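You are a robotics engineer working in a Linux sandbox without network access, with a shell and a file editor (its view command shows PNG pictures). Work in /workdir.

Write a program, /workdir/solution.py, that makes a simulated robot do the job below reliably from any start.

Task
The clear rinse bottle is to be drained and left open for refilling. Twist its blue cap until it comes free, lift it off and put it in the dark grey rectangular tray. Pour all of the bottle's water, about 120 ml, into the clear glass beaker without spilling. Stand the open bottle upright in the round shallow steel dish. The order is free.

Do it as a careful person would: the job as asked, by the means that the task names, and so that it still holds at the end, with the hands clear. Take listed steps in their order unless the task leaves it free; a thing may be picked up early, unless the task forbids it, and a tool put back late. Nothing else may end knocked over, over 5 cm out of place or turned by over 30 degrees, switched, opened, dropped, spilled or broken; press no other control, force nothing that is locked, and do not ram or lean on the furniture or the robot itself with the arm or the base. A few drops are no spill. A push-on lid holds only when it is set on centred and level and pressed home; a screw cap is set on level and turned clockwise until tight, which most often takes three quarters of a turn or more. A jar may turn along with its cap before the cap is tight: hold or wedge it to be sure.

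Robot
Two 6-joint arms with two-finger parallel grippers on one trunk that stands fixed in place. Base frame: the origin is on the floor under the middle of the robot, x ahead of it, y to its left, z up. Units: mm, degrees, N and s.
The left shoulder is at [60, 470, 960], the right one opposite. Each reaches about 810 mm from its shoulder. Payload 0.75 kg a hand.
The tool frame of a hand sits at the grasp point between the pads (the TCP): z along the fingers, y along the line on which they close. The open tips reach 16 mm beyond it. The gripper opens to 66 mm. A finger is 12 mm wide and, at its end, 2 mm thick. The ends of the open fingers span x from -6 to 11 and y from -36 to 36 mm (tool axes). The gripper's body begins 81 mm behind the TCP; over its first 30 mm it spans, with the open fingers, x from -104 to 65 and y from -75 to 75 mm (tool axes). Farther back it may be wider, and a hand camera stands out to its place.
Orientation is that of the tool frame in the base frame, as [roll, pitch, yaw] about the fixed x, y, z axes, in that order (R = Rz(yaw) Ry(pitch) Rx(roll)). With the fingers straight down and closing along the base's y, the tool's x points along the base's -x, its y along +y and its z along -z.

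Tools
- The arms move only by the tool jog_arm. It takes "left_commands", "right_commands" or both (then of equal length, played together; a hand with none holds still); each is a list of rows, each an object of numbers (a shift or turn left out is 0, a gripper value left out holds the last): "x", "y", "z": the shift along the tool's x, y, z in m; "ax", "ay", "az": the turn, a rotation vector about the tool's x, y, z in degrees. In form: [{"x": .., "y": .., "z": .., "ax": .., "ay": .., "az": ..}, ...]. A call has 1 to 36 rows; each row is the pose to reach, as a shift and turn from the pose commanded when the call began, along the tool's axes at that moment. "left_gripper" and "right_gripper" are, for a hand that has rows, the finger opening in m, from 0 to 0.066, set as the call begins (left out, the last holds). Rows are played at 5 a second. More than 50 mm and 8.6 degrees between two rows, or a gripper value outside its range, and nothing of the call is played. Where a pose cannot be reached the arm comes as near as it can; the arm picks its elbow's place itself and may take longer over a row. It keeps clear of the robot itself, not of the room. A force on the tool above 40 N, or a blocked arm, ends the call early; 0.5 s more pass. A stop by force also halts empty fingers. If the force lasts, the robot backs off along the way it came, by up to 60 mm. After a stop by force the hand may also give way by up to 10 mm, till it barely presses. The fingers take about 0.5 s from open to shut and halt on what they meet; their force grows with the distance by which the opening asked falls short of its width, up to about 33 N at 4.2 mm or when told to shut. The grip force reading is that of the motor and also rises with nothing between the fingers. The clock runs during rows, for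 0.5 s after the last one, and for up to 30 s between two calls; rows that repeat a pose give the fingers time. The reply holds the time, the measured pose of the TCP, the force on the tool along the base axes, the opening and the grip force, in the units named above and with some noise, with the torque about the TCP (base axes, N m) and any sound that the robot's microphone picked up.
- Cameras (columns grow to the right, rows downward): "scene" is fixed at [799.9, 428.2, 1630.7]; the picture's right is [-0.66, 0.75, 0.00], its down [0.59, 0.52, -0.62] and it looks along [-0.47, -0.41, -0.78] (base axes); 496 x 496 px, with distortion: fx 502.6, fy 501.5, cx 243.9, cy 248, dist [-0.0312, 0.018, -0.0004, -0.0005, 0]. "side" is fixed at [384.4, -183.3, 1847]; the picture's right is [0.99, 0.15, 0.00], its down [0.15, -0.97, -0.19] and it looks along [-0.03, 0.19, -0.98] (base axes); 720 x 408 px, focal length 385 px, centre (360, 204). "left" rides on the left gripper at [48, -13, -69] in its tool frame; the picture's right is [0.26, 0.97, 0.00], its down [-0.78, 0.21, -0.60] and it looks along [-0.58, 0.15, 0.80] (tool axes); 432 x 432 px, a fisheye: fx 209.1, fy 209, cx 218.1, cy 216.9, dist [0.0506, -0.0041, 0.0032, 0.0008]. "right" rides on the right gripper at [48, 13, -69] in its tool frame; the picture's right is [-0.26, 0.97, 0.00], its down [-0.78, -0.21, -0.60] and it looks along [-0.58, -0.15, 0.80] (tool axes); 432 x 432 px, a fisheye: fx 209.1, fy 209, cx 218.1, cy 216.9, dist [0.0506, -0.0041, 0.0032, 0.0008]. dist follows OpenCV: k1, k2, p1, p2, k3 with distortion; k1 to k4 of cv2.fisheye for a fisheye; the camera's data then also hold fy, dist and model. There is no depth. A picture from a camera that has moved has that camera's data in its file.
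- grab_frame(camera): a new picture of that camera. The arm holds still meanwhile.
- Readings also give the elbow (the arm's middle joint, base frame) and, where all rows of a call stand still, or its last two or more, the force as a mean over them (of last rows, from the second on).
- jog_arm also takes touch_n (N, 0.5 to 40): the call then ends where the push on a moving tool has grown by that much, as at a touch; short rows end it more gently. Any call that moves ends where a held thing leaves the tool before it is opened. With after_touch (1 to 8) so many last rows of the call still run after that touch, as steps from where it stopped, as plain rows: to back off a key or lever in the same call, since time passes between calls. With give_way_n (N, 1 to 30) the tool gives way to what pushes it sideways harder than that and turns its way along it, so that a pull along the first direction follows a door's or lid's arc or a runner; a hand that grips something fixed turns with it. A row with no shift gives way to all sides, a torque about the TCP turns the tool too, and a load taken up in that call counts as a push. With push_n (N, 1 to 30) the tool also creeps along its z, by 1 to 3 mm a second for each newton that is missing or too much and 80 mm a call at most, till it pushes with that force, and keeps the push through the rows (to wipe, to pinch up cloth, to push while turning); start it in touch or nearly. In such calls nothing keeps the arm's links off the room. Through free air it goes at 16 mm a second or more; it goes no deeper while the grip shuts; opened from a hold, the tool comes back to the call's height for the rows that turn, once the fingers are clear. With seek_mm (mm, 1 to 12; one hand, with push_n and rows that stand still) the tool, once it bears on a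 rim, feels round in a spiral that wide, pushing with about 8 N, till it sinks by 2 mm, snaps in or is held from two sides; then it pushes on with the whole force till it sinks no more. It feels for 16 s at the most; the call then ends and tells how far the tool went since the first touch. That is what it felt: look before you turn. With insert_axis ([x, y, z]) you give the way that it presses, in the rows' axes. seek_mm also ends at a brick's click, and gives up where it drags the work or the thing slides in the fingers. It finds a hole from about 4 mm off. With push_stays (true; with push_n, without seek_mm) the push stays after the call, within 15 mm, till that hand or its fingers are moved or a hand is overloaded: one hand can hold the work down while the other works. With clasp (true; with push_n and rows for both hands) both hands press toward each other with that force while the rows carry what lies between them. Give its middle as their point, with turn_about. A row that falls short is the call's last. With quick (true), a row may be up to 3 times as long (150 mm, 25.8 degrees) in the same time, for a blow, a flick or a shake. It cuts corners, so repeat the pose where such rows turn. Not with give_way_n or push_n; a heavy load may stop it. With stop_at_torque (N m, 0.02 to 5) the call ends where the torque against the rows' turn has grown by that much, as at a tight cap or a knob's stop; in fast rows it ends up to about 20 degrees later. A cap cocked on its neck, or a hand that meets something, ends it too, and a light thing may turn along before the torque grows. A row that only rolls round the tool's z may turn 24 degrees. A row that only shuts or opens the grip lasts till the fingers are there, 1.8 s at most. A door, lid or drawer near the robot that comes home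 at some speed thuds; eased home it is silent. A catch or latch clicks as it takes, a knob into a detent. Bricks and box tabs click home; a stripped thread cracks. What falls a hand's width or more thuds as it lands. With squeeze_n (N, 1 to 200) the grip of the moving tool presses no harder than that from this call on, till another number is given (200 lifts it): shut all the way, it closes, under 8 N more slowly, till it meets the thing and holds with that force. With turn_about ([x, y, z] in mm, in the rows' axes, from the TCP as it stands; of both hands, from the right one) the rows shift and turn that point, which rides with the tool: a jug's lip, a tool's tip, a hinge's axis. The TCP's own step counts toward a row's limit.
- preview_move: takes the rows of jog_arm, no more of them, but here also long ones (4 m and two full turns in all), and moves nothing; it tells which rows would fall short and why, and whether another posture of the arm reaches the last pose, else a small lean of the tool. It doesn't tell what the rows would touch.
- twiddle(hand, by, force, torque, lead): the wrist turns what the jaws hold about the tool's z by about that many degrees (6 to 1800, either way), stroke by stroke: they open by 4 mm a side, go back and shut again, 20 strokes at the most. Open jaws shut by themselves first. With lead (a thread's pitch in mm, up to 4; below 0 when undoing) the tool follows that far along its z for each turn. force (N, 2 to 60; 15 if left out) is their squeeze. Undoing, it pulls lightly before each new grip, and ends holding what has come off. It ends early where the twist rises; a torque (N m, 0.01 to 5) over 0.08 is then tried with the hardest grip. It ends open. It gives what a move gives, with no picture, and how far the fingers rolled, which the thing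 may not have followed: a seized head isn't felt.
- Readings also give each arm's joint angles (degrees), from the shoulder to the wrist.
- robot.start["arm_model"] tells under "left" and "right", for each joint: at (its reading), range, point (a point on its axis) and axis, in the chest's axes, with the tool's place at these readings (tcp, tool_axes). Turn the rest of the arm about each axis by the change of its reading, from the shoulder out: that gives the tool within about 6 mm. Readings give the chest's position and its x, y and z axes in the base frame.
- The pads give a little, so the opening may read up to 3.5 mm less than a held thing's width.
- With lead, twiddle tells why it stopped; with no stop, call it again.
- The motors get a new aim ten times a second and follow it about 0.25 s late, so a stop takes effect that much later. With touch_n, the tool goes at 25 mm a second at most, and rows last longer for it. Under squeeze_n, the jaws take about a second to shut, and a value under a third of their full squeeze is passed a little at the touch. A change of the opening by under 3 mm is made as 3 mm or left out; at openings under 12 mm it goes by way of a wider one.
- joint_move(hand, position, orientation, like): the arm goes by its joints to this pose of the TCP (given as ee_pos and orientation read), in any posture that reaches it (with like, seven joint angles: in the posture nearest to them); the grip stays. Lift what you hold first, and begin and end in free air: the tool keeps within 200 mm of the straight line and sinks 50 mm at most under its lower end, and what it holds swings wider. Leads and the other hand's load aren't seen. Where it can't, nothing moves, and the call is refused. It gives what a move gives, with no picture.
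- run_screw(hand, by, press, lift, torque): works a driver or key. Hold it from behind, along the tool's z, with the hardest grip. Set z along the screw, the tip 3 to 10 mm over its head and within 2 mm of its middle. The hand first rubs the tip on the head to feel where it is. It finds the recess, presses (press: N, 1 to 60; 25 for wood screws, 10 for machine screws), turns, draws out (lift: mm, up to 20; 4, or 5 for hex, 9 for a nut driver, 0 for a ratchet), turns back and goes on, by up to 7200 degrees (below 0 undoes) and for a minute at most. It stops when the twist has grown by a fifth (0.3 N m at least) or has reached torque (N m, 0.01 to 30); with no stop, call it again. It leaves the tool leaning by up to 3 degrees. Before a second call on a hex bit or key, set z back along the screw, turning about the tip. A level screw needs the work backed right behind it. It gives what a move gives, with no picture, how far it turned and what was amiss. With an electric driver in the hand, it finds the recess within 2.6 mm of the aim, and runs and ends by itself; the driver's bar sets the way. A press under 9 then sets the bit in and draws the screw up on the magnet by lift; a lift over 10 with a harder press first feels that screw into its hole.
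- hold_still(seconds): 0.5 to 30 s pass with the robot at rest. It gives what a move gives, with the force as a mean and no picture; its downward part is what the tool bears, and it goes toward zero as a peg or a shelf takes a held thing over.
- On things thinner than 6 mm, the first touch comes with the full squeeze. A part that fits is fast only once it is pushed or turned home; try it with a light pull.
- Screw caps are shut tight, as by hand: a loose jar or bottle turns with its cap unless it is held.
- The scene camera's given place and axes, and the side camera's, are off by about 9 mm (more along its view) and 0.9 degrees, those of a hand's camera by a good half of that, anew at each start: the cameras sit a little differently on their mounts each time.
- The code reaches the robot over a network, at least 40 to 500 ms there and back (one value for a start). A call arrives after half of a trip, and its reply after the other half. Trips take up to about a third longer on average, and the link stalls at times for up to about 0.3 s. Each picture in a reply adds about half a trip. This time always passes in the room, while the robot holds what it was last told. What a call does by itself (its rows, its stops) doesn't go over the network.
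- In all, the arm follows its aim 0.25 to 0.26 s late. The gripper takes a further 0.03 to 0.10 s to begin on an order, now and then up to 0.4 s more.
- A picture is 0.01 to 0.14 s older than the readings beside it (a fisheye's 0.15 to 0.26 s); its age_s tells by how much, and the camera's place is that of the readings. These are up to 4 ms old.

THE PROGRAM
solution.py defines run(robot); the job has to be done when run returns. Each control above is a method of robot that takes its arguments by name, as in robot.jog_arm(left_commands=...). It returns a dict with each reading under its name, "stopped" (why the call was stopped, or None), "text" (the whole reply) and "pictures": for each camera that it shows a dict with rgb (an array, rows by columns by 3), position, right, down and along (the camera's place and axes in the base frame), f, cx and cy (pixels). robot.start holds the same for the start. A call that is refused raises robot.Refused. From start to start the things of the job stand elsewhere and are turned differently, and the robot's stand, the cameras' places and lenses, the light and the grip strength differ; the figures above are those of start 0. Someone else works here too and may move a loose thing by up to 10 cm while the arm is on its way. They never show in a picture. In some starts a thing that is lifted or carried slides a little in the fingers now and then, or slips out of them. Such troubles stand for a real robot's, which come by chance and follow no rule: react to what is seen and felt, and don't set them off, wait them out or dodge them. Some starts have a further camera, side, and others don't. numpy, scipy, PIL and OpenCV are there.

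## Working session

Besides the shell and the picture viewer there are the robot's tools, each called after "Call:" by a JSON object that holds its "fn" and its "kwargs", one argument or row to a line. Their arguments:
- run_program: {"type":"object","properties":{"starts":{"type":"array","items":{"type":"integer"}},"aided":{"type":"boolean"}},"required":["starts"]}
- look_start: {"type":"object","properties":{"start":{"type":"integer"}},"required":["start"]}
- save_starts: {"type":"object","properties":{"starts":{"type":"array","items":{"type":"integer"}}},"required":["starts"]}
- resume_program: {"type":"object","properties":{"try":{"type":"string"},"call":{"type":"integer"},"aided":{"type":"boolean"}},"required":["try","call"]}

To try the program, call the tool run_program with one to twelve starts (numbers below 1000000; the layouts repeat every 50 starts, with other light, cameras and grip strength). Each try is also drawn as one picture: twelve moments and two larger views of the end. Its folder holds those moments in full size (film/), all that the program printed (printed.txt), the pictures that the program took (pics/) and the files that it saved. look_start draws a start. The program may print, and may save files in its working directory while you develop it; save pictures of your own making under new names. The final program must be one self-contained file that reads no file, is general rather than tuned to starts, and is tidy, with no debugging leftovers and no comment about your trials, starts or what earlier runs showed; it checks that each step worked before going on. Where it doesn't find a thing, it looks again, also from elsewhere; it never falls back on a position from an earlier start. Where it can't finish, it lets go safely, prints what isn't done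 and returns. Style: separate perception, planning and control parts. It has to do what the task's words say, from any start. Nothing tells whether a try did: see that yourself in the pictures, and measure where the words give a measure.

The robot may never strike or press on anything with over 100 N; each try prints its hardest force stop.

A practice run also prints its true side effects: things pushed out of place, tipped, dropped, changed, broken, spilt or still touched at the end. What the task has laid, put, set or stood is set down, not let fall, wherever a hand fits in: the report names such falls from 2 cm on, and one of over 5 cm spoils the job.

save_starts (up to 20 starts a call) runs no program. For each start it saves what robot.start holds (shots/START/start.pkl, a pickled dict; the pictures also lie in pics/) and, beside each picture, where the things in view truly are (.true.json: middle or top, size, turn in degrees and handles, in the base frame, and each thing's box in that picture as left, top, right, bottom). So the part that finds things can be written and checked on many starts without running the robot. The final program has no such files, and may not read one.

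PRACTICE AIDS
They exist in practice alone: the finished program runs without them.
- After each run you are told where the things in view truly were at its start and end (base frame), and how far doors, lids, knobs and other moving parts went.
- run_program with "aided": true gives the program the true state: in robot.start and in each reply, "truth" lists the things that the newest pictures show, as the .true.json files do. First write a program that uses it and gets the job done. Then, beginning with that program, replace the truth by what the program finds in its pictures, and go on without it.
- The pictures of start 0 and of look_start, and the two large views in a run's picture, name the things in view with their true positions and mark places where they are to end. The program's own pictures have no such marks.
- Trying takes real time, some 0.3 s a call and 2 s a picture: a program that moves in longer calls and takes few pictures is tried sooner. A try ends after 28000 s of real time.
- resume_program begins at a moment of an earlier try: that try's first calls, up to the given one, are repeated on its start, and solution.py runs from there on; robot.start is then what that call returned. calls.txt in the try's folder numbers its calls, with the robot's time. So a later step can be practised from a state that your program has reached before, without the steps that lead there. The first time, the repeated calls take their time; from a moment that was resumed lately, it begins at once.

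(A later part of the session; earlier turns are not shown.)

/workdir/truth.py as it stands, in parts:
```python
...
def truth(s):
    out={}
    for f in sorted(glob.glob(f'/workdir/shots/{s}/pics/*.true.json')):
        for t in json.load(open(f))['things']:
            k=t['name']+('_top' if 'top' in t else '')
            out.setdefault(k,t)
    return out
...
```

```bash
cd /workdir; cat dev/vis0.py dev/base.py dev/e4.py
```

```text
import cv2
from scipy.optimize import least_squares

FINGER_EDGES = np.array([[[8.1, 1.8, 18.2], [17.6, 22.5, -29.0]],
                         [[6.7, 0.3, 16.7], [1.8, 0.2, 16.6]],
                         [[-2.3, 0.6, 13.1], [-24.3, 6.6, -47.6]]])
CAP_R, CAP_H = 23.5, 26.0

def toolcam(pic, p, R):
    C = Camera(pic); C.origin = R.T @ (C.origin - p); C.axes = R.T @ C.axes
    return C

def fit_mount(pic, p, R, width):
    C = toolcam(pic, p, R)
    grey = cv2.GaussianBlur(np.log(C.rgb.astype(np.float32).mean(2) + 15), (0, 0), 0.7)
    curves, signs = [], []
    for side in (-1, 1):
        for (a, b), t, s in zip(FINGER_EDGES, (np.linspace(0.08, 0.95, 16), np.linspace(0, 1, 4), np.linspace(0, 1, 16)), (1, -1, -1)):
            curves.append((a + t[:, None] * (b - a) + [0, width / 2, 0]) * [1, side, 1]); signs += [s * side] * len(t)
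    P = np.concatenate(curves)
    n = np.concatenate([normals_of(C.project(c)) for c in curves]) * np.array(signs)[:, None]
    g = np.arange(-16, 16.1, 1.0); O = np.stack(np.meshgrid(g, g[4:-4], g), -1).reshape(-1, 1, 3)
    px = C.project(P - O)
    sc = np.clip(sample(grey, px + 2 * n) - sample(grey, px - 2 * n), -0.5, 0.8).mean(1)
    v = np.r_[O[sc.argmax(), 0], 0, 0, 0]
    def proj(v): return C.pixels((P - C.origin - v[:3]) @ Rotation.from_rotvec(v[3:], degrees=True).as_matrix() @ C.axes)
    for reach in (4, 2.5):
        px = proj(v); d, st = snap(grey, px, n, reach); t = px + n * d[:, None]; w = np.clip((st - 0.15) / 0.3, 0, 1)
        v = least_squares(lambda v: np.r_[((proj(v) - t) * n).sum(1) * w / 0.3, v / [6, 6, 6, .3, .3, .3]], v, loss="soft_l1").x
    return v, sc.max()

def handview(pic, p, R, v):
    C = toolcam(pic, p, R); C.origin = C.origin + v[:3]; C.axes = Rotation.from_rotvec(v[3:], degrees=True).as_matrix() @ C.axes
    C.origin = p + R @ C.origin; C.axes = R @ C.axes
    return C

def blueness(rgb):
    f = rgb.astype(np.float32)
    return cv2.GaussianBlur(f[..., 2] - 0.5 * (f[..., 0] + f[..., 1]), (0, 0), 0.7)

def cap_outline(C, c, up):
    """Silhouette points of the cap relative to its middle, in the cap's frame."""
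    e1 = C.origin - c; h = e1 @ up; e1 = e1 - h * up; d = np.linalg.norm(e1); e1 /= d; e2 = np.cross(up, e1)
    lim = np.arccos(min(1.0, CAP_R / d))
    def arc(a0, a1, z):
        a = np.linspace(a0, a1, max(3, int(abs(a1 - a0) * 8)))
        return CAP_R * (np.cos(a)[:, None] * e1 + np.sin(a)[:, None] * e2) + z * up
    s = np.linspace(-0.35, 0.35, 6)[:, None] * CAP_H * up
    out = [arc(lim, 2 * np.pi - lim, CAP_H / 2 * (1 if h > CAP_H / 2 else -1))] if abs(h) > CAP_H / 2 else [arc(-lim, lim, CAP_H / 2)]
    if lim > 0.1:
        out += [arc(-lim, lim, -CAP_H / 2 * (1 if h > -CAP_H / 2 else -1)), arc(lim, lim, 0)[0] + s, arc(-lim, -lim, 0)[0] + s]
    return out

def fit_cap(C, guess, up=UP, tilt=4.0):
    B = blueness(C.rgb)
    f = C.rgb.astype(np.float32)
    mask = ((B > 18) & (B > 0.25 * f[..., 2])).astype(np.uint8)
    mask = cv2.morphologyEx(mask, cv2.MORPH_OPEN, np.ones((3, 3), np.uint8))
    n, lab, st, cen = cv2.connectedComponentsWithStats(mask)
    g = C.project(guess); dist = np.linalg.norm(guess - C.origin); area = np.pi * (CAP_R * 1.08 * C.focal[0] / dist) ** 2
    k = min(range(1, n), key=lambda k: np.linalg.norm(cen[k] - g) / np.sqrt(area) + abs(np.log(st[k, 4] / area)))
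    x = np.r_[C.origin + C.rays(cen[k]) * dist, 0, 0]
    for reach in (12, 8, 4, 2.5):
        Q = Rotation.from_rotvec([x[3], x[4], 0], degrees=True).as_matrix()
        cur = cap_outline(C, x[:3], Q @ up); P = np.concatenate(cur) @ Q
        px = C.project(P @ Q.T + x[:3]); nr = np.concatenate([normals_of(C.project(c + x[:3])) for c in cur])
        nr *= np.sign(((C.project(x[:3]) - px) * nr).sum(1))[:, None]
        d, s = snap(B, px, nr, reach); t = px + nr * d[:, None]; w = np.clip((s - 5) / 10, 0, 1)
        def res(x):
            Q = Rotation.from_rotvec([x[3], x[4], 0], degrees=True).as_matrix()
            return np.r_[((C.project(P @ Q.T + x[:3]) - t) * nr).sum(1) * w / (reach * 0.2), x[3:] / (tilt if reach < 5 else 0.1)]
        r = least_squares(res, x, loss="cauchy"); x = r.x
    return x, (np.abs(r.fun[:-2]) < 2)[w > 0.5].sum() / len(w), t[w > 0.5]
import pickle, builtins
np.set_printoptions(precision=1, suppress=True, linewidth=200)
LOG = open("log.txt", "w")
def log(*a): builtins.print(*a, file=LOG, flush=True)

class Hand:
    def __init__(self, rig, name):
        self.rig, self.name = rig, name
        self.model = ArmModel(rig.robot.start["arm_model"][name], np.array(rig.robot.start["chest position"])) if "arm_model" in rig.robot.start else None
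        self.sync()
    def sync(self): self.cp, self.cR = self.p, self.R
    @property
    def p(self): return np.array(self.rig.last[self.name + "_ee_pos"])
    @property
    def R(self): return from_rpy(self.rig.last[self.name + "_orientation"])
    @property
    def q(self): return np.array(self.rig.last[self.name + "_joint angles"])
    @property
    def width(self): return self.rig.last[self.name + "_width"]
    def path(self, poses, grip=None, **kw):
        rows = [dict(zip(("x","y","z","ax","ay","az"), map(float, np.r_[self.cR.T @ (p - self.cp) / 1000, rotvec(self.cR.T @ R)]))) for p, R in poses]
        kw[self.name + "_commands"] = rows
        if grip is not None: kw[self.name + "_gripper"] = grip / 1000
        r = self.rig.call("jog_arm", **kw)
        if r["stopped"]: self.sync()
        else: self.cp, self.cR = poses[-1]
        log("     err", self.p - self.cp, rotvec(self.R @ self.cR.T), "q", self.q)
        return r
    def go(self, p, R=None, step=20.0, turn_step=6.0, hold=0, **kw):
        R = self.cR if R is None else R
        p = np.array(p, float)
        d = p - self.cp; a = rotvec(R @ self.cR.T)
        n = int(max(1, np.ceil(np.linalg.norm(d) / step), np.ceil(np.linalg.norm(a) / turn_step)))
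        n = min(n, 36 - hold)
        poses = [(self.cp + d * k / n, Rotation.from_rotvec(a * k / n, degrees=True).as_matrix() @ self.cR) for k in range(1, n + 1)]
        return self.path(poses + [poses[-1]] * hold, **kw)
    def grip(self, w, **kw):
        return self.path([(self.cp, self.cR)], grip=w, **kw)
    def swing(self, p, R, pick=None):
        p = np.array(p, float)
        qs = [q for q in self.model.inverse(p, R) if np.all(q >= self.model.range[:, 0]) and np.all(q <= self.model.range[:, 1])]
        if not qs:
            log("no ik", p); return None
        q = min(qs, key=pick or (lambda q: abs(q[4])))
        try:
            r = self.rig.call("joint_move", hand=self.name, position=list(map(float, p)), orientation=list(map(float, to_rpy(R))), like=list(map(float, q)))
        except self.rig.robot.Refused as e:
            log("refused", e); return None
        self.cp, self.cR = p, R
        log("     swing err", self.p - p, rotvec(self.R @ R.T), q, self.q)
        return r

class Rig:
    def __init__(self, robot):
        self.robot = robot
        self.last = dict(robot.start)
        self.left, self.right = Hand(self, "left"), Hand(self, "right")
        self.n = 0
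        self.truth = {}
        self.note(robot.start)
        self.shots = []
    def note(self, r):
        for t in r.get("truth", []) or []:
            if "centre" in t: self.truth[t["name"]] = t
    def call(self, name, **kw):
        r = getattr(self.robot, name)(**kw)
        self.n += 1
        self.last.update(r); self.note(r)
        s = ""
        for h in ("left", "right"):
            if kw.get("hand") == h or h + "_commands" in kw:
                if h + "_ee_pos" in r: s += f" {h[0]} p{r[h+'_ee_pos']} F{r[h+'_contact_force']} T{r[h+'_wrist_torque']} w{r[h+'_width']} g{r[h+'_finger_force']}"
        extra = [l for l in r["text"].split("\n") if not l.startswith(("left_", "right_", "chest", "time_s", "left joints", "right joints", "taken"))]
        log(self.n, name, kw.get("camera", ""), r.get("time_s", ""), s, extra or "")
        return r
    def look(self, cam):
        pic = self.call("grab_frame", camera=cam)["pictures"][cam]
        self.shots.append(dict(cam=cam, pic=pic, n=self.n, read={k: v for k, v in self.last.items() if k.startswith(("left_", "right_"))}, truth=dict(self.truth)))
        return pic
    def save(self):
        pickle.dump(dict(start=self.robot.start, shots=self.shots), open("shots.pkl", "wb"))
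    def tell(self, *names):
        for n in names or ("lab bottle", "cap"):
            t = self.truth[n]; log("   truth", n, t["centre"], "yaw", t["yaw"], "tilt", t["tilt"])

LAG = np.array([[-0.2, 0.12, 0, -0.08, -0.25, -0.25, -0.3], [0.2, 1.6, 0, 0.8, 0.3, 0.35, 0.3]])
def _solve(self, p, R, near):
    qs = self.model.inverse(p, R)
    if not qs: raise ValueError("unreachable")
    return min(qs, key=lambda q: np.abs(q - near).sum())
def _follow(self, poses, learn=True, **kw):
    if not hasattr(self, "lag"): self.lag = LAG.copy()
    q0 = self.solve(self.p, self.R, self.q); off = q0 - self.solve(self.cp, self.cR, q0)
    at = q0.copy(); way = np.full(7, -1); out = []; q = q0
    for p, R in poses:
        q = self.solve(p, R, q)
        for j in range(7):
            if abs(q[j] - at[j]) > 0.06:
                way[j] = int(q[j] < at[j]); at[j] = q[j]; off[j] = self.lag[way[j], j]
        out.append(self.model.forward(q - off)[2:])
    r = self.path(out, **kw)
    if learn and not r["stopped"]:
        q1 = self.solve(self.p, self.R, self.q); e = q1 - (q - off)
        for j in range(7):
            if way[j] >= 0 and (abs(q1[j] - q0[j]) > 0.25 or abs(q[j] - q0[j]) > 0.12): self.lag[way[j], j] += 0.7 * (e[j] - self.lag[way[j], j])
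    log("     miss", self.p - poses[-1][0], rotvec(self.R @ poses[-1][1].T))
    return r
def _to(self, p, R, step=15.0, turn_step=6.0, tol=1.2, tries=2, **kw):
    p = np.array(p, float)
    for k in range(tries + 1):
        d = p - self.p; a = rotvec(R @ self.R.T)
        if k and np.linalg.norm(d) < tol: break
        n = min(35, int(max(2, np.ceil(np.linalg.norm(d) / step), np.ceil(np.linalg.norm(a) / turn_step))))
        poses = [(self.p + d * i / n, Rotation.from_rotvec(a * i / n, degrees=True).as_matrix() @ self.R) for i in range(1, n + 1)]
        r = self.follow(poses + poses[-1:], **kw)
        if r["stopped"]: break
    return r
Hand.solve, Hand.follow, Hand.to = _solve, _follow, _to
def _view(self, h):
    pic = self.look(h.name)
    if not hasattr(h, "mount"):
        h.mount, sc = fit_mount(pic, h.p, h.R, h.width); log("mount", h.mount, sc)
    return handview(pic, h.p, h.R, h.mount)
Rig.view = _view

def run(robot):
    g = Rig(robot); L, Rr = g.left, g.right
    g.view(L); g.view(Rr)
    b = np.array(g.truth["cap"]["centre"])
    hd = np.degrees(np.arctan2(b[1]-470, b[0]-60))
    R = tool_axes(hd, 10); z = R[:, 2]
    # how low can the empty hand go
    p = np.array([400., 100, 900]); L.swing(p + UP*100, tool_axes(-47, 10)); L.to(p, tool_axes(-47, 10))
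    Rr.swing([480., 40, 930], tool_axes(110, 45, 0)); g.view(Rr)
    L.go(p - UP*95, step=3, touch_n=6); log("TOUCH", L.p); g.view(Rr)
    L.to(p + UP*80, L.R)
    Rr.swing(b + np.array([-20, -150, 110.]), tool_axes(80, 55, 0))
    L.to(b - z*70, R)
    x, q, t = fit_cap(g.view(L), b); b = x[:3]; log("cap", x, q)
    L.to(b - z*20, R)
    L.to(b + z*30, R, step=8)
    L.grip(0, squeeze_n=6); log("WIDTH", L.width); L.grip(66, squeeze_n=200)
    L.to(L.p - UP*48, R, step=4, tries=0); g.tell()
    L.grip(0); L.grip(0); log("WIDTH body", L.width); g.tell()
    # twist on the table
    Rt = tool_axes(hd + 180, 90)
    c = np.array(g.truth["cap"]["centre"])
    Rr.swing(c + UP*70, Rt)
    for h in (60, 40):
        Rr.to(c + UP*h, Rt)
        x, q, t = fit_cap(g.view(Rr), c); c = x[:3]; log("cap", x, q)
    Rr.to(c + UP*6 - Rt[:, 0]*3, Rt, step=6); g.view(Rr); g.look("scene")
    base = Rr.p
    def roll(a): return turn(UP, a) @ Rt
    for k in range(8):
        Rr.go(Rr.cp, roll(-45), turn_step=15)
        Rr.grip(0); log("WIDTH cap", Rr.width)
        r = Rr.go(Rr.cp, roll(45), turn_step=6, hold=1); log("  left", g.last["left_wrist_torque"], g.last["left_contact_force"], L.width)
        g.view(Rr); g.tell()
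        Rr.grip(60)
    g.save()
```

```bash
cd /workdir; cat show.py lg.sh truth.py montage.py; ls runs/007_start5 runs/007_start5/pics | head -80; ./lg.sh 007_start5 260 | head -120
```

```text
import sys,cv2,glob,numpy as np
from montage import mont
run=glob.glob(f'runs/{sys.argv[1]}*')[0]; cols=int(sys.argv[2]); size=int(sys.argv[3])
ims=[]
for n in sys.argv[4:]:
    for f in sorted(glob.glob(f'{run}/pics/{n}*.png') or glob.glob(f'{run}/{n}*.png')):
        im=cv2.imread(f)[:,:,::-1].copy()
        im=cv2.resize(im,(int(size*im.shape[1]/im.shape[0]),size),interpolation=cv2.INTER_CUBIC if size>im.shape[0] else cv2.INTER_AREA)
        cv2.putText(im,f.split('/')[-1][:-4],(5,20),0,0.6,(255,0,0),2); ims.append(im)
mont(ims,cols,'view/a.png')
grep -v "  err\|grab_frame\|^left_\|^right_\|^chest\|  miss\|swing err" runs/$1*/log.txt | sed 's/jog_arm//; s/  */ /g' | cut -c1-${2:-200}
import json,glob,pickle,os
import numpy as np
def truth(s):
    out={}
    for f in sorted(glob.glob(f'/workdir/shots/{s}/pics/*.true.json')):
        for t in json.load(open(f))['things']:
            k=t['name']+('_top' if 'top' in t else '')
            out.setdefault(k,t)
    return out
def start(s): return pickle.load(open(f'/workdir/shots/{s}/start.pkl','rb'))
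if __name__=='__main__':
  for s in range(60):
    if not os.path.exists(f'shots/{s}'): continue
    t=truth(s); d=start(s)
    print(s,[c for c in d['pictures']][3:], ' | '.join(f"{k[-6:]} {[int(x) for x in v['centre']]} {[int(x) for x in v.get('size',[])]}"+(f" y{v['yaw']:.0f}" if 'tray' in k else '') for k,v in sorted(t.items()) if 'centre' in v))
import sys,cv2,numpy as np
from truth import *
def mont(ims,cols,name,size=None):
    if size: ims=[cv2.resize(i,size,interpolation=cv2.INTER_AREA if i.shape[1]>size[0] else cv2.INTER_CUBIC) for i in ims]
    H=max(i.shape[0] for i in ims); W=max(i.shape[1] for i in ims)
    rows=(len(ims)+cols-1)//cols
    M=np.zeros((rows*H,cols*W,3),np.uint8)
    for k,i in enumerate(ims):
        M[k//cols*H:k//cols*H+i.shape[0],k%cols*W:k%cols*W+i.shape[1]]=i
    cv2.imwrite(name,M[:,:,::-1])
if __name__=='__main__':
    cam=sys.argv[1]; a=int(sys.argv[2]); b=int(sys.argv[3]); cols=int(sys.argv[4])
    ims=[]
    for s in range(a,b):
        im=start(s)['pictures'][cam]['rgb'].copy()
        cv2.putText(im,str(s),(5,20),0,0.7,(255,0,0),2)
        ims.append(im)
    mont(ims,cols,f'view/{cam}_{a}.png')
runs/007_start5:
calls.txt
film
film.png
log.txt
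pics
printed.txt
shots.pkl
solution.py

runs/007_start5/pics:
000_left.json
000_left.png
000_right.json
000_right.png
000_scene.json
000_scene.png
000_side.json
000_side.png
001_left.json
001_left.png
002_right.json
002_right.png
008_right.json
008_right.png
011_right.json
011_right.png
020_left.json
020_left.png
037_right.json
037_right.png
040_right.json
040_right.png
045_right.json
045_right.png
046_scene.json
046_scene.png
051_right.json
051_right.png
057_right.json
057_right.png
063_right.json
063_right.png
070_right.json
070_right.png
076_right.json
076_right.png
082_right.json
082_right.png
088_right.json
088_right.png
094_right.json
094_right.pngbash: ./lg.sh: Permission denied
```

View /workdir/start0/pics/000_scene.png

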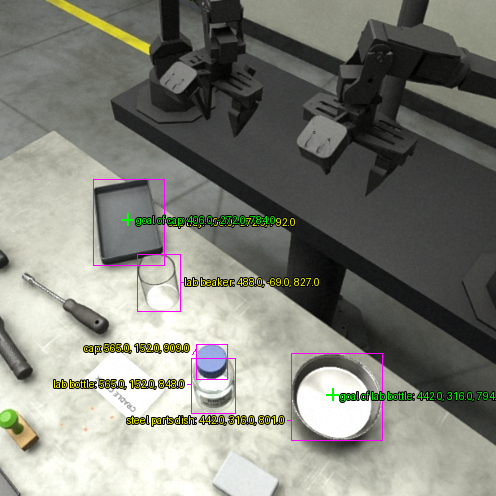

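```bash
cd /workdir; bash lg.sh 007_start5 260 | head -130; python3 show.py 007 4 400 020 037 040 045 046 051 057 094
```

```text
mount [ 6.2 1.3 -2.9 -0.5 -0.1 0.1] 0.66506696
mount [ 1.9 -0.1 3. 0. 0.4 0.3] 0.7537066
3 joint_move 9.3 l p[399.3, 98.1, 980.6] F[10.0, -10.9, -6.0] T[0.3, 0.27, -0.06] w66.0 g0.1 
4 11.3 l p[400.8, 99.6, 901.6] F[-5.7, 6.3, 8.7] T[0.36, 0.19, -0.07] w66.0 g0.1 
5 12.5 l p[400.6, 99.9, 901.4] F[0.6, -1.1, 5.3] T[-0.14, -0.12, 0.07] w66.0 g0.0 
6 13.7 l p[400.1, 100.6, 898.6] F[3.5, -1.1, 7.8] T[0.34, 0.27, -0.04] w66.0 g0.1 
no ik [480. 40. 930.]
8 15.4 l p[398.6, 102.0, 881.9] F[1.3, -0.7, -7.7] T[-0.27, -0.28, -0.07] w66.0 g0.1 ["stopped in row 5 (left hand): the force on the tool changed by as much as was asked; the commanded pose now lies on the row's line, as far along as the tool got"]
TOUCH [398.6 102. 881.9]
10 17.8 l p[398.7, 98.5, 990.0] F[0.9, 0.1, -11.8] T[-0.32, -0.26, -0.04] w66.0 g0.0 
11 19.0 l p[399.9, 100.1, 990.3] F[2.7, -4.8, 4.7] T[0.26, 0.31, 0.04] w66.0 g0.0 
12 20.2 l p[399.5, 100.4, 988.4] F[1.0, -2.2, 7.6] T[0.25, 0.3, 0.03] w66.0 g0.1 
13 joint_move 22.4 r p[354.6, -178.9, 1004.7] F[13.4, 9.7, 0.8] T[-0.19, 0.17, 0.15] w66.0 g0.0 
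14 24.8 l p[335.2, 28.6, 921.8] F[-4.6, 9.1, 7.1] T[0.34, 0.23, 0.05] w66.0 g0.0 
15 26.0 l p[336.6, 27.6, 922.6] F[-5.2, 11.6, 4.3] T[-0.27, -0.25, -0.1] w66.0 g0.0 
16 27.2 l p[337.4, 27.8, 920.9] F[-5.5, 8.1, 4.2] T[-0.29, -0.3, -0.08] w66.0 g0.1 
cap [379.5 -5.5 903.5 2.9 -3.8] 0.44642857142857145
18 28.8 l p[368.7, 11.0, 907.2] F[-8.2, 9.8, 5.3] T[-0.33, -0.18, 0.05] w66.0 g0.1 
19 31.0 l p[393.3, -31.0, 897.5] F[-6.7, 12.0, 6.4] T[-0.29, -0.19, -0.02] w66.0 g0.1 
20 32.2 l p[395.5, -30.6, 897.2] F[-7.3, 12.1, 5.9] T[-0.21, -0.17, -0.09] w66.0 g0.0 
21 34.6 l p[396.4, -30.8, 897.6] F[-6.0, 9.6, 5.4] T[-0.27, -0.27, -0.09] w42.1 g8.1 
WIDTH 42.1
22 35.6 l p[396.4, -31.0, 897.7] F[-6.7, 8.6, 5.8] T[-0.03, 0.07, 0.08] w66.0 g0.0 
23 38.8 l p[397.2, -31.1, 850.5] F[-7.5, 8.5, 9.0] T[0.35, 0.25, 0.03] w66.0 g0.1 
 truth lab bottle [375.0, -30.0, 848.0] yaw 144.0 tilt 0
 truth cap [375.0, -30.0, 909.0] yaw 144.0 tilt 0
24 40.3 l p[397.7, -31.1, 850.5] F[-6.6, 8.5, 7.4] T[-0.03, -0.13, 0.05] w65.3 g32.7 
25 41.1 l p[397.8, -30.7, 850.6] F[-5.3, 7.9, 6.9] T[-0.06, -0.14, -0.08] w65.3 g33.5 
WIDTH body 65.3
 truth lab bottle [376.0, -30.0, 848.0] yaw 145.0 tilt 0
 truth cap [376.0, -29.0, 909.0] yaw 145.0 tilt 0
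26 joint_move 43.2 r p[375.9, -31.0, 972.4] F[-16.9, -23.1, -6.9] T[0.3, -0.08, -0.04] w66.0 g0.1 
27 44.4 r p[376.1, -29.4, 967.8] F[11.8, 15.0, 4.7] T[-0.21, 0.3, -0.01] w66.0 g0.0 
28 45.6 r p[375.0, -28.5, 958.8] F[17.9, 24.7, 4.0] T[-0.3, 0.06, 0.01] w66.0 g0.0 
29 46.8 r p[376.4, -28.9, 968.6] F[10.5, 14.8, 1.4] T[-0.25, 0.16, -0.03] w66.0 g0.0 
cap [379.2 -34.1 907.8 0.7 0.7] 1.0
31 48.1 r p[379.2, -33.4, 946.1] F[14.8, 20.8, 2.0] T[-0.2, 0.11, -0.04] w66.0 g0.0 
32 49.3 r p[379.5, -34.1, 948.0] F[12.0, 17.4, -0.6] T[-0.11, 0.0, 0.0] w66.0 g0.1 
cap [379.2 -34.2 907.6 1.1 0.7] 0.9838709677419355
34 51.5 r p[377.0, -31.6, 912.1] F[1.5, 1.4, 5.4] T[-0.33, 0.12, 0.09] w66.0 g0.0 
35 52.7 r p[376.6, -31.8, 908.3] F[-13.6, -17.9, -2.2] T[0.31, -0.05, -0.02] w66.0 g0.1 
36 53.9 r p[378.1, -32.7, 911.8] F[1.5, 4.3, -7.2] T[0.32, -0.12, -0.03] w66.0 g0.1 
39 55.6 r p[379.5, -31.3, 936.5] F[-16.6, -21.8, -6.1] T[0.14, -0.27, -0.02] w66.0 g0.1 
40 57.1 r p[379.2, -29.9, 936.9] F[-4.0, -5.6, 0.7] T[-0.11, 0.24, -0.06] w45.3 g33.2 
WIDTH cap 45.3
41 60.9 r p[377.2, -29.0, 937.0] F[-0.7, 4.6, 8.8] T[-0.13, 0.11, -0.13] w44.9 g31.7 
 left [0.29, 0.14, 0.02] [-0.4, 3.0, 4.3] 65.3
 truth lab bottle [380.0, -29.0, 848.0] yaw 145.0 tilt 1
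 truth cap [380.0, -29.0, 910.0] yaw -146.0 tilt 1
43 62.4 r p[377.1, -29.2, 937.1] F[-0.9, -1.0, -0.8] T[0.05, -0.18, -0.02] w59.8 g0.0 
44 64.2 r p[380.0, -31.3, 936.5] F[-13.3, -18.1, -4.6] T[0.21, -0.26, -0.01] w59.8 g0.2 
45 65.7 r p[380.0, -31.6, 936.6] F[1.7, 3.1, 7.3] T[-0.19, 0.38, -0.01] w45.3 g33.0 
WIDTH cap 45.3
46 69.5 r p[381.1, -30.9, 937.6] F[-3.4, -4.0, 3.2] T[0.06, 0.04, -0.09] w45.3 g32.8 
 left [0.24, -0.06, 0.0] [-0.1, 2.4, 4.7] 65.3
 truth lab bottle [379.0, -29.0, 848.0] yaw 145.0 tilt 0
 truth cap [379.0, -29.0, 910.0] yaw -57.0 tilt 0
48 71.2 r p[381.1, -31.0, 937.6] F[-0.4, -0.7, -0.7] T[0.02, -0.15, -0.03] w60.3 g0.2 
49 73.0 r p[380.8, -31.4, 935.6] F[-6.1, -10.3, -0.6] T[0.01, 0.11, 0.01] w60.3 g0.0 
50 74.5 r p[380.4, -31.2, 935.5] F[2.4, 3.5, 4.8] T[-0.13, 0.15, 0.09] w45.1 g33.5 
WIDTH cap 45.1
51 78.3 r p[381.1, -30.6, 936.6] F[-0.4, 0.5, 5.1] T[0.09, -0.06, -0.07] w44.9 g32.6 
 left [0.29, -0.02, 0.15] [-0.3, 2.6, 4.3] 65.3
 truth lab bottle [379.0, -29.0, 848.0] yaw 145.0 tilt 0
 truth cap [380.0, -29.0, 911.0] yaw 33.0 tilt 0
53 79.9 r p[381.0, -30.6, 936.6] F[-0.2, 0.8, -0.8] T[0.08, -0.21, -0.05] w59.8 g0.2 
54 81.7 r p[380.6, -30.9, 933.6] F[5.1, 10.2, 5.0] T[-0.15, 0.31, 0.02] w59.8 g0.0 
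55 83.2 r p[380.5, -30.9, 933.5] F[-5.4, -6.7, 0.2] T[0.32, -0.08, -0.03] w45.3 g32.8 
WIDTH cap 45.3
56 87.1 r p[380.4, -31.0, 934.6] F[1.3, 2.5, 5.1] T[0.16, -0.01, -0.11] w45.3 g32.9 
 left [0.25, 0.06, 0.13] [-0.5, 0.2, 3.8] 65.1
 truth lab bottle [379.0, -30.0, 848.0] yaw 145.0 tilt 1
 truth cap [379.0, -29.0, 913.0] yaw 121.0 tilt 1
58 88.2 r p[380.8, -31.2, 934.5] F[3.1, 3.8, 5.3] T[-0.19, 0.27, 0.0] w60.3 g0.2 
59 90.0 r p[380.3, -31.5, 934.9] F[-2.8, -4.1, 0.9] T[-0.26, 0.08, 0.01] w60.3 g0.1 
60 91.5 r p[380.1, -31.0, 934.9] F[-6.4, -7.7, 0.9] T[0.14, 0.07, -0.02] w45.3 g32.4 
WIDTH cap 45.3
61 95.3 r p[380.1, -30.8, 935.8] F[1.9, 3.2, 6.6] T[-0.21, 0.34, -0.07] w45.3 g32.9 
 left [0.07, -0.05, 0.0] [0.0, 1.0, 3.2] 65.1
 truth lab bottle [379.0, -30.0, 848.0] yaw 145.0 tilt 1
 truth cap [379.0, -29.0, 914.0] yaw -149.0 tilt 1
63 96.8 r p[380.1, -30.8, 935.8] F[1.0, 1.0, 0.1] T[0.01, -0.15, 0.0] w60.3 g0.1 
64 98.6 r p[380.2, -30.9, 934.5] F[-2.6, -4.5, 0.6] T[0.1, 0.03, 0.01] w60.3 g0.0 
65 100.1 r p[380.1, -30.8, 934.4] F[-1.9, -1.6, 2.5] T[0.13, 0.03, 0.06] w45.1 g32.6 
WIDTH cap 45.1
66 103.9 r p[380.1, -31.2, 935.0] F[-16.7, -20.8, -0.5] T[0.22, -0.21, 0.0] w45.1 g33.2 
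 left [0.1, -0.06, 0.11] [0.6, 0.3, 3.7] 65.1
 truth lab bottle [379.0, -30.0, 848.0] yaw 145.0 tilt 0
 truth cap [379.0, -30.0, 914.0] yaw -60.0 tilt 1
68 105.5 r p[380.1, -31.3, 934.9] F[0.6, 2.1, 0.8] T[0.04, -0.16, -0.02] w60.0 g0.0 
69 107.2 r p[380.2, -31.3, 934.9] F[-7.4, -7.9, 0.8] T[-0.05, 0.09, -0.01] w60.0 g0.0 
70 108.7 r p[380.5, -30.7, 934.7] F[12.9, 18.2, 12.1] T[-0.3, 0.3, 0.02] w45.3 g33.2 
WIDTH cap 45.3
71 112.5 r p[379.9, -30.9, 935.2] F[-8.4, -9.5, 0.2] T[0.16, 0.06, -0.02] w45.3 g32.4 
 left [0.09, -0.08, -0.03] [0.8, 0.4, 2.6] 65.1
 truth lab bottle [379.0, -30.0, 848.0] yaw 145.0 tilt 0
 truth cap [379.0, -30.0, 914.0] yaw 30.0 tilt 1
73 113.9 r p[379.9, -30.9, 935.1] F[1.0, 0.6, -0.5] T[0.09, -0.19, -0.01] w60.5 g0.0 
74 115.7 r p[380.0, -31.0, 935.2] F[2.2, 2.9, 4.1] T[-0.23, 0.26, 0.03] w60.5 g0.1 
75 117.2 r p[380.3, -31.2, 935.0] F[2.4, 4.2, 5.8] T[-0.1, 0.27, -0.03] w45.1 g32.7 
WIDTH cap 45.1
76 121.0 r p[380.3, -31.2, 935.6] F[-15.7, -20.5, 0.2] T[0.23, -0.14, -0.01] w45.1 g33.1 
 left [0.21, -0.04, 0.1] [-0.4, 0.2, 3.1] 65.1
 truth lab bottle [379.0, -30.0, 848.0] yaw 145.0 tilt 0
 truth cap [379.0, -30.0, 914.0] yaw 119.0 tilt 1
78 122.5 r p[380.3, -31.3, 935.7] F[-0.6, 0.5, -0.3] T[0.04, -0.18, 0.0] w60.0 g0.0 
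```

View /workdir/view/a.png

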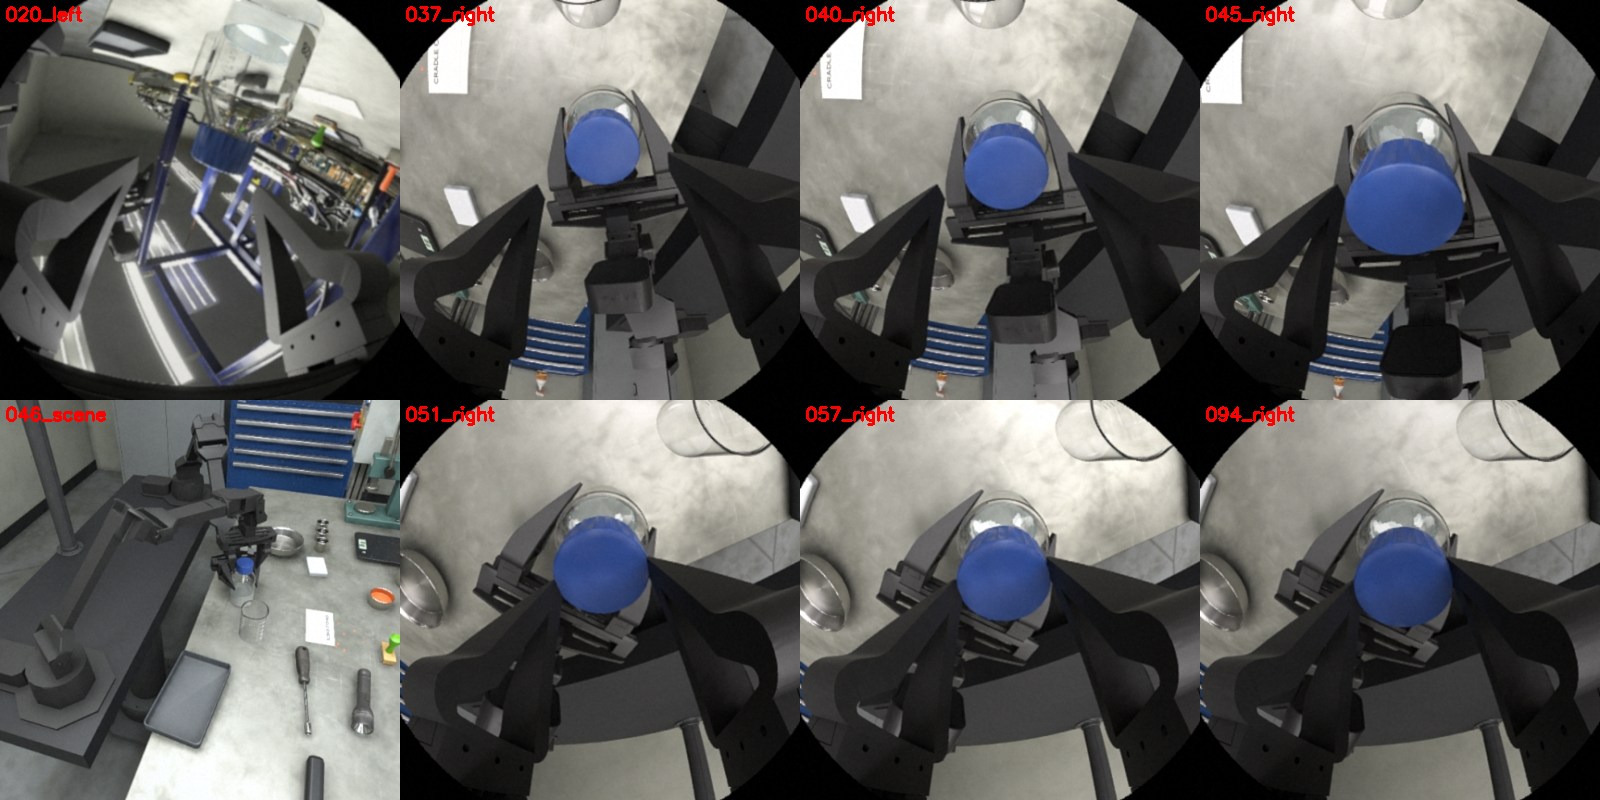

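```bash
cd /workdir; cat > geo.py <<'E'
from truth import *
import numpy as np
L=np.array([60,470]);R=np.array([60,-470])
rows=[]
for s in range(50):
    t=truth(s)
    g=lambda n:np.array(t[n]['centre'][:2]) if n in t else np.array([np.nan,np.nan])
    b,k,d,y=g('cap'),g('lab beaker'),g('steel parts dish'),g('cap tray')
    n=np.linalg.norm
    # lateral distance of dish from the line shoulder->bottle
    u=(b-L)/n(b-L); v=np.array([-u[1],u[0]])
    rows.append([s,n(b-L),n(k-L),n(k-R),n(d-L),n(y-R),n(k-b),(d-b)@u,(d-b)@v,(k-b)@u,(k-b)@v,n(k-y),n(d-k)])
rows=np.array(rows)
np.set_printoptions(precision=0,suppress=True,linewidth=200)
print('s bL kL kR dL yR kb | dish along, lat | beaker along lat | k-y d-k')
print(rows); print(np.nanmin(rows,0)); print(np.nanmax(rows,0))
E
python3 geo.py
```

```text
s bL kL kR dL yR kb | dish along, lat | beaker along lat | k-y d-k
[[   0.  597.  688.  587.  412.  399.  234. -191.   73.   53. -228.  219.  388.]
 [   1.  458.  617.  522.  365.  317.  180. -133.  166.  150. -100.  331.  388.]
 [   2.  624.  687.  524.  381.  425.  117. -271.  144.   55. -103.  254.  409.]
 [   3.  523.  709.  595.  332.  350.  190. -201.   84.  185.  -43.  282.  407.]
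 [   4.  559.  638.  508.  471.  373.  156. -107.  133.   62. -144.  251.  324.]
 [   5.  590.  729.  483.  446.  278.  140. -215.  240.  138.  -22.  256.  440.]
 [   6.  621.  692.  534.  376.  342.  123. -250.   67.   63. -105.  277.  358.]
 [   7.  572.  592.  497.   nan  415.  231.   nan   nan  -26. -229.  217.   nan]
 [   8.  634.  797.  485.  442.  414.  233. -196.   49.  141. -186.  206.  411.]
 [   9.  539.  623.  512.  325.  311.  150. -291.  211.   70. -132.  262.  498.]
 [  10.  563.  736.  467.  420.  441.  204. -160.  119.  163. -123.  190.  403.]
 [  11.  508.  721.  450.  371.  269.  215. -166.  143.  213.  -33.  216.  417.]
 [  12.  473.  651.  465.  380.  427.  227. -157.  212.  157. -163.  193.  489.]
 [  13.  488.  595.  559.  320.  282.  126. -173.   56.  103.  -73.  366.  304.]
 [  14.  646.  702.  500.  367.  342.  164. -308.  145.   38. -160.  203.  461.]
 [  15.  473.  616.  542.  336.  396.  153. -209.  208.  140.  -62.  205.  441.]
 [  16.  671.  650.  457.  432.  348.  182. -256.  120.  -45. -176.  191.  364.]
 [  17.  584.  706.  630.  364.  385.  141. -271.  185.  118.   78.  371.  403.]
 [  18.  622.  722.  463.  485.  409.  124. -142.   64.   95.  -80.  289.  278.]
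 [  19.  470.  654.  641.  337.  352.  185. -153.  117.  184.  -24.  360.  365.]
 [  20.  507.  611.  604.  327.  352.  133. -192.   91.   97.  -92.  319.  342.]
 [  21.  552.  669.  554.  390.  311.  137. -210.  187.  112.  -79.  309.  417.]
 [  22.  629.  682.  627.   nan  458.   88.   nan   nan   49.  -73.  184.   nan]
 [  23.  633.  761.  518.  475.  356.  165. -174.  121.  119. -114.  298.  376.]
 [  24.  435.  606.  566.  368.  431.  176. -124.  197.  170.  -48.  231.  382.]
 [  25.  560.  658.  644.   nan  378.  159.   nan   nan   83.  135.  324.   nan]
 [  26.  597.  585.  502.  373.   nan  128. -232.   78.  -25. -125.   nan  290.]
 [  27.  420.  546.  556.  347.  316.  147. -141.  206.  118.  -88.  301.  392.]
 [  28.  519.  597.  472.  343.  266.  122. -197.  121.   69. -100.  370.  346.]
 [  29.  611.  703.  606.   nan   nan  159.   nan   nan   78. -138.   nan   nan]
 [  30.  454.  646.  554.  362.  353.  210. -108.  108.  184. -100.  313.  359.]
 [  31.  462.  601.  589.  428.  377.  151.  -58.  143.  136.  -64.  318.  285.]
 [  32.  579.  566.  528.  373.   nan  147. -220.  104.  -32. -144.   nan  311.]
 [  33.  520.  575.  618.  341.  335.  123. -189.   81.   43.  115.  320.  235.]
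 [  34.  592.  584.  480.  391.  355.  148. -201.  -18.  -26. -146.  296.  216.]
 [  35.  543.  620.  548.  454.  392.  122. -135.  199.   70. -100.  202.  362.]
 [  36.  465.  593.  592.  393.  492.  134. -195.  286.  126.  -45.  293.  461.]
 [  37.  628.  618.  548.  386.  347.  146. -247.   64.  -27. -143.  309.  303.]
 [  38.  520.  734.  619.  458.   nan  214. -112.  208.  214.   -8.   nan  391.]
 [  39.  623.  695.  539.   nan  381.  145.   nan   nan   59. -133.  283.   nan]
 [  40.  450.  572.  526.  339.  333.  192. -155.  167.   98. -165.  313.  418.]
 [  41.  515.  677.  603.  328.  349.  177. -234.  168.  158.  -81.  300.  464.]
 [  42.  574.  675.  635.  389.  437.  114. -196.   93.   99.  -57.  224.  331.]
 [  43.  503.  657.  606.  373.   nan  208. -159.  143.  134. -158.   nan  420.]
 [  44.  585.  592.  634.  360.  342.  144. -240.  101.  -11. -144.  382.  336.]
 [  45.  536.  619.  452.  354.  310.  196. -184.   39.   53. -189.  222.  329.]
 [  46.  496.  624.  476.  338.  300.  136. -171.   93.  126.  -50.  290.  330.]
 [  47.  415.  585.  655.  354.  312.  185.  -87.  133.  164.   85.  439.  256.]
 [  48.  515.  569.  609.  413.  335.  121. -118.  113.   43. -113.  311.  278.]
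 [  49.  499.  575.  461.  308.  361.  141. -200.   75.   63. -127.  162.  331.]]
[   0.  415.  546.  450.  308.  266.   88. -308.  -18.  -45. -229.  162.  216.]
[ 49. 671. 797. 655. 485. 492. 234. -58. 286. 214. 135. 439. 498.]
```

```bash
cd /workdir; cat dev/e2.py ov.py; python3 - <<'E'
import pickle,numpy as np
for s in (5,14,21):
    d=pickle.load(open(f'runs/005_start{s}/shots.pkl','rb'))
    print(s,len(d['shots']),[ (x['cam'][0:2]) for x in d['shots']])
print(d['shots'][3]['truth'].keys()); print(d['shots'][3]['truth']['cap tray']); print(d['shots'][3]['read'])
print(d['start']['arm_model']['left'])
E
```

```text
def run(robot):
    g = Rig(robot); L, Rr = g.left, g.right
    def radial(h, p): return np.degrees(np.arctan2(p[1]-h.model.shoulder[1], p[0]-60))
    def visit(h, p, R, far=False):
        p = np.array(p, float)
        if far:
            if h.swing(p, R) is None: return
            h.go(p, R, hold=2)
        else: h.go(p, R, step=35, turn_step=8, hold=1)
        g.look(h.name)
    g.look("left"); g.look("right")
    Rr.swing([300, -470, 1100], tool_axes(0, 90))
    for p, hd in (([330, 100, 1040], 0), ([330, 100, 1040], -60), ([330, 100, 1040], -120), ([400, 250, 1000], -90), ([400, 250, 1000], -30)):
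        visit(L, p, tool_axes(hd, 90))
    first = True
    for p, off, dip in (([380, 120, 1050], 25, 20), ([380, 60, 1000], 25, 20), ([380, 60, 1000], 25, 35), ([420, 20, 1020], 15, 20), ([450, -60, 1020], 25, 20), ([400, 260, 1000], 25, 20), ([420, 200, 940], 25, 20), ([380, 120, 1050], 25, 20)):
        visit(L, p, tool_axes(radial(L, p) + off, dip, 180), first); first = False
    Rr.swing([400, -80, 1050], tool_axes(90, 40)); Rr.go(Rr.cp, hold=2); g.look("right"); g.look("scene"); g.look("side")
    Rr.swing([300, -470, 1100], tool_axes(0, 90))
    p = [400, 60, 1020]
    for tilt in (0, 45, 90, -45, -90):
        hd = radial(L, p) + 25
        R = turn(tool_axes(hd, 0)[:, 2], tilt) @ tool_axes(hd, 20, 180)
        visit(L, p, R, True)
    L.swing([300, 470, 1100], tool_axes(0, 90))
    first = True
    for p, hd in (([350, -200, 1040], 0), ([350, -200, 1040], 60), ([350, -200, 1040], 120), ([350, -60, 1000], 120), ([350, -60, 1000], 60), ([350, -60, 1000], 170), ([374, -30, 960], 120), ([374, -30, 960], 60), ([330, -380, 950], 60), ([330, -380, 950], 0)):
        visit(Rr, p, tool_axes(hd, 90), first); first = False
    for w in (50, 30, 0, 66):
        Rr.grip(w); g.look("right")
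    g.save()
import sys,pickle,glob,cv2
exec(open('dev/kin.py').read()); exec(open('dev/cam.py').read())
from montage import mont
def circle(c,r,z,n=48):
    a=np.linspace(0,2*np.pi,n); return np.c_[c[0]+r*np.cos(a),c[1]+r*np.sin(a),np.full(n,z)]
def curves(T):
    out=[circle(T['cap']['centre'],23.5,922),circle(T['cap']['centre'],23.5,896),circle(T['lab beaker']['centre'],35,875),circle(T['steel parts dish']['centre'],73,822)]
    t=T['cap tray']; R=turn(UP,t['yaw']); c=np.array([[110,65,0],[-110,65,0],[-110,-65,0],[110,-65,0],[110,65,0]])@R.T+[*t['centre'][:2],805]
    out.append(np.concatenate([np.linspace(c[i],c[i+1],10) for i in range(4)]))
    return out
if __name__=='__main__':
    D=pickle.load(open(glob.glob(f'runs/{sys.argv[1]}*/shots.pkl')[0],'rb')); ims=[]
    for i in map(int,sys.argv[2].split(',')):
        s=D['shots'][i]; C=Camera(s['pic']); im=C.rgb.copy()
        for c in curves(s['truth']): cv2.polylines(im,[np.round(C.project(c)*16).astype(np.int32)],False,(255,0,0),1,cv2.LINE_AA,4)
        cv2.putText(im,str(i),(5,20),0,0.7,(255,0,0),2); ims.append(im)
    mont(ims,4,'view/a.png')
5 37 ['le', 'ri', 'le', 'le', 'le', 'le', 'le', 'le', 'le', 'le', 'le', 'le', 'le', 'le', 'le', 'ri', 'sc', 'si', 'le', 'le', 'le', 'le', 'le', 'ri', 'ri', 'ri', 'ri', 'ri', 'ri', 'ri', 'ri', 'ri', 'ri', 'ri', 'ri', 'ri', 'ri']
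14 37 ['le', 'ri', 'le', 'le', 'le', 'le', 'le', 'le', 'le', 'le', 'le', 'le', 'le', 'le', 'le', 'ri', 'sc', 'si', 'le', 'le', 'le', 'le', 'le', 'ri', 'ri', 'ri', 'ri', 'ri', 'ri', 'ri', 'ri', 'ri', 'ri', 'ri', 'ri', 'ri', 'ri']
21 37 ['le', 'ri', 'le', 'le', 'le', 'le', 'le', 'le', 'le', 'le', 'le', 'le', 'le', 'le', 'le', 'ri', 'sc', 'si', 'le', 'le', 'le', 'le', 'le', 'ri', 'ri', 'ri', 'ri', 'ri', 'ri', 'ri', 'ri', 'ri', 'ri', 'ri', 'ri', 'ri', 'ri']
dict_keys(['lab bottle', 'cap', 'lab beaker', 'steel parts dish', 'cap tray', 'scan button', 'barcode scanner', 'felt wiping block', 'index card', 'suspension bush'])
{'name': 'cap tray', 'centre': [355.0, -370.0, 792.0], 'size': [220.0, 130.0, 25.0], 'yaw': -104.0, 'tilt': 0, 'foot_top_z': [780.0, 805.0]}
{'left_ee_pos': [328.4, 100.4, 1042.8], 'left_orientation': [-179.8, 0.2, 120.4], 'left_contact_force': [-8.7, 11.6, -6.9], 'left_wrist_torque': [-0.39, -0.2, 0.01], 'left_width': 66.1, 'left_finger_force': 0.1, 'left_joint angles': [53.9, 19.7, 0.0, 66.5, 0.2, 93.8, -5.8], 'left_elbow': [153.1, 342.8, 1222.1], 'right_ee_pos': [302.2, -469.0, 1094.3], 'right_orientation': [179.8, -1.6, 179.9], 'right_contact_force': [10.7, 1.0, 5.1], 'right_wrist_torque': [0.01, 0.36, -0.03], 'right_width': 66.1, 'right_finger_force': 0.1, 'right_joint angles': [0.1, -20.7, 0.0, 104.5, 0.2, 97.9, 0.2], 'right_elbow': [10.0, -470.0, 1262.0]}
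{'at': [59.59, 8.49, 0.0, 69.4, 0.0, 102.76, 59.48], 'range': [[-175.0, 175.0], [-104.0, 70.0], [0.0, 0.0], [2.0, 178.0], [-175.0, 175.0], [-105.0, 126.0], [-175.0, 175.0]], 'point': [[60.0, 470.0, -48.0], [60.0, 470.0, 0.0], [60.0, 470.0, 0.0], [112.2, 381.0, 287.9], [211.2, 212.3, 329.9], [260.7, 128.0, 350.8], [260.1, 129.0, 246.1]], 'axis': [[0.0, 0.0, -1.0], [0.8624, 0.5062, 0.0], [0.0, 0.0, 0.0], [0.8624, 0.5062, 0.0], [-0.4949, 0.8433, -0.2097], [0.8624, 0.5062, 0.0], [0.0057, -0.0099, 0.9999]], 'slides': [False, False, False, False, False, False, False], 'tcp': [259.6, 130.0, 151.1], 'tool_axes': [[-1.0, 0.0011, 0.005], [0.0011, 1.0, 0.0099], [-0.005, 0.0099, -0.9999]]}
```

```bash
cd /workdir; python3 ov.py 005_start21 2,5,6,8,15,23,26,32
```

```text
(no output)
```

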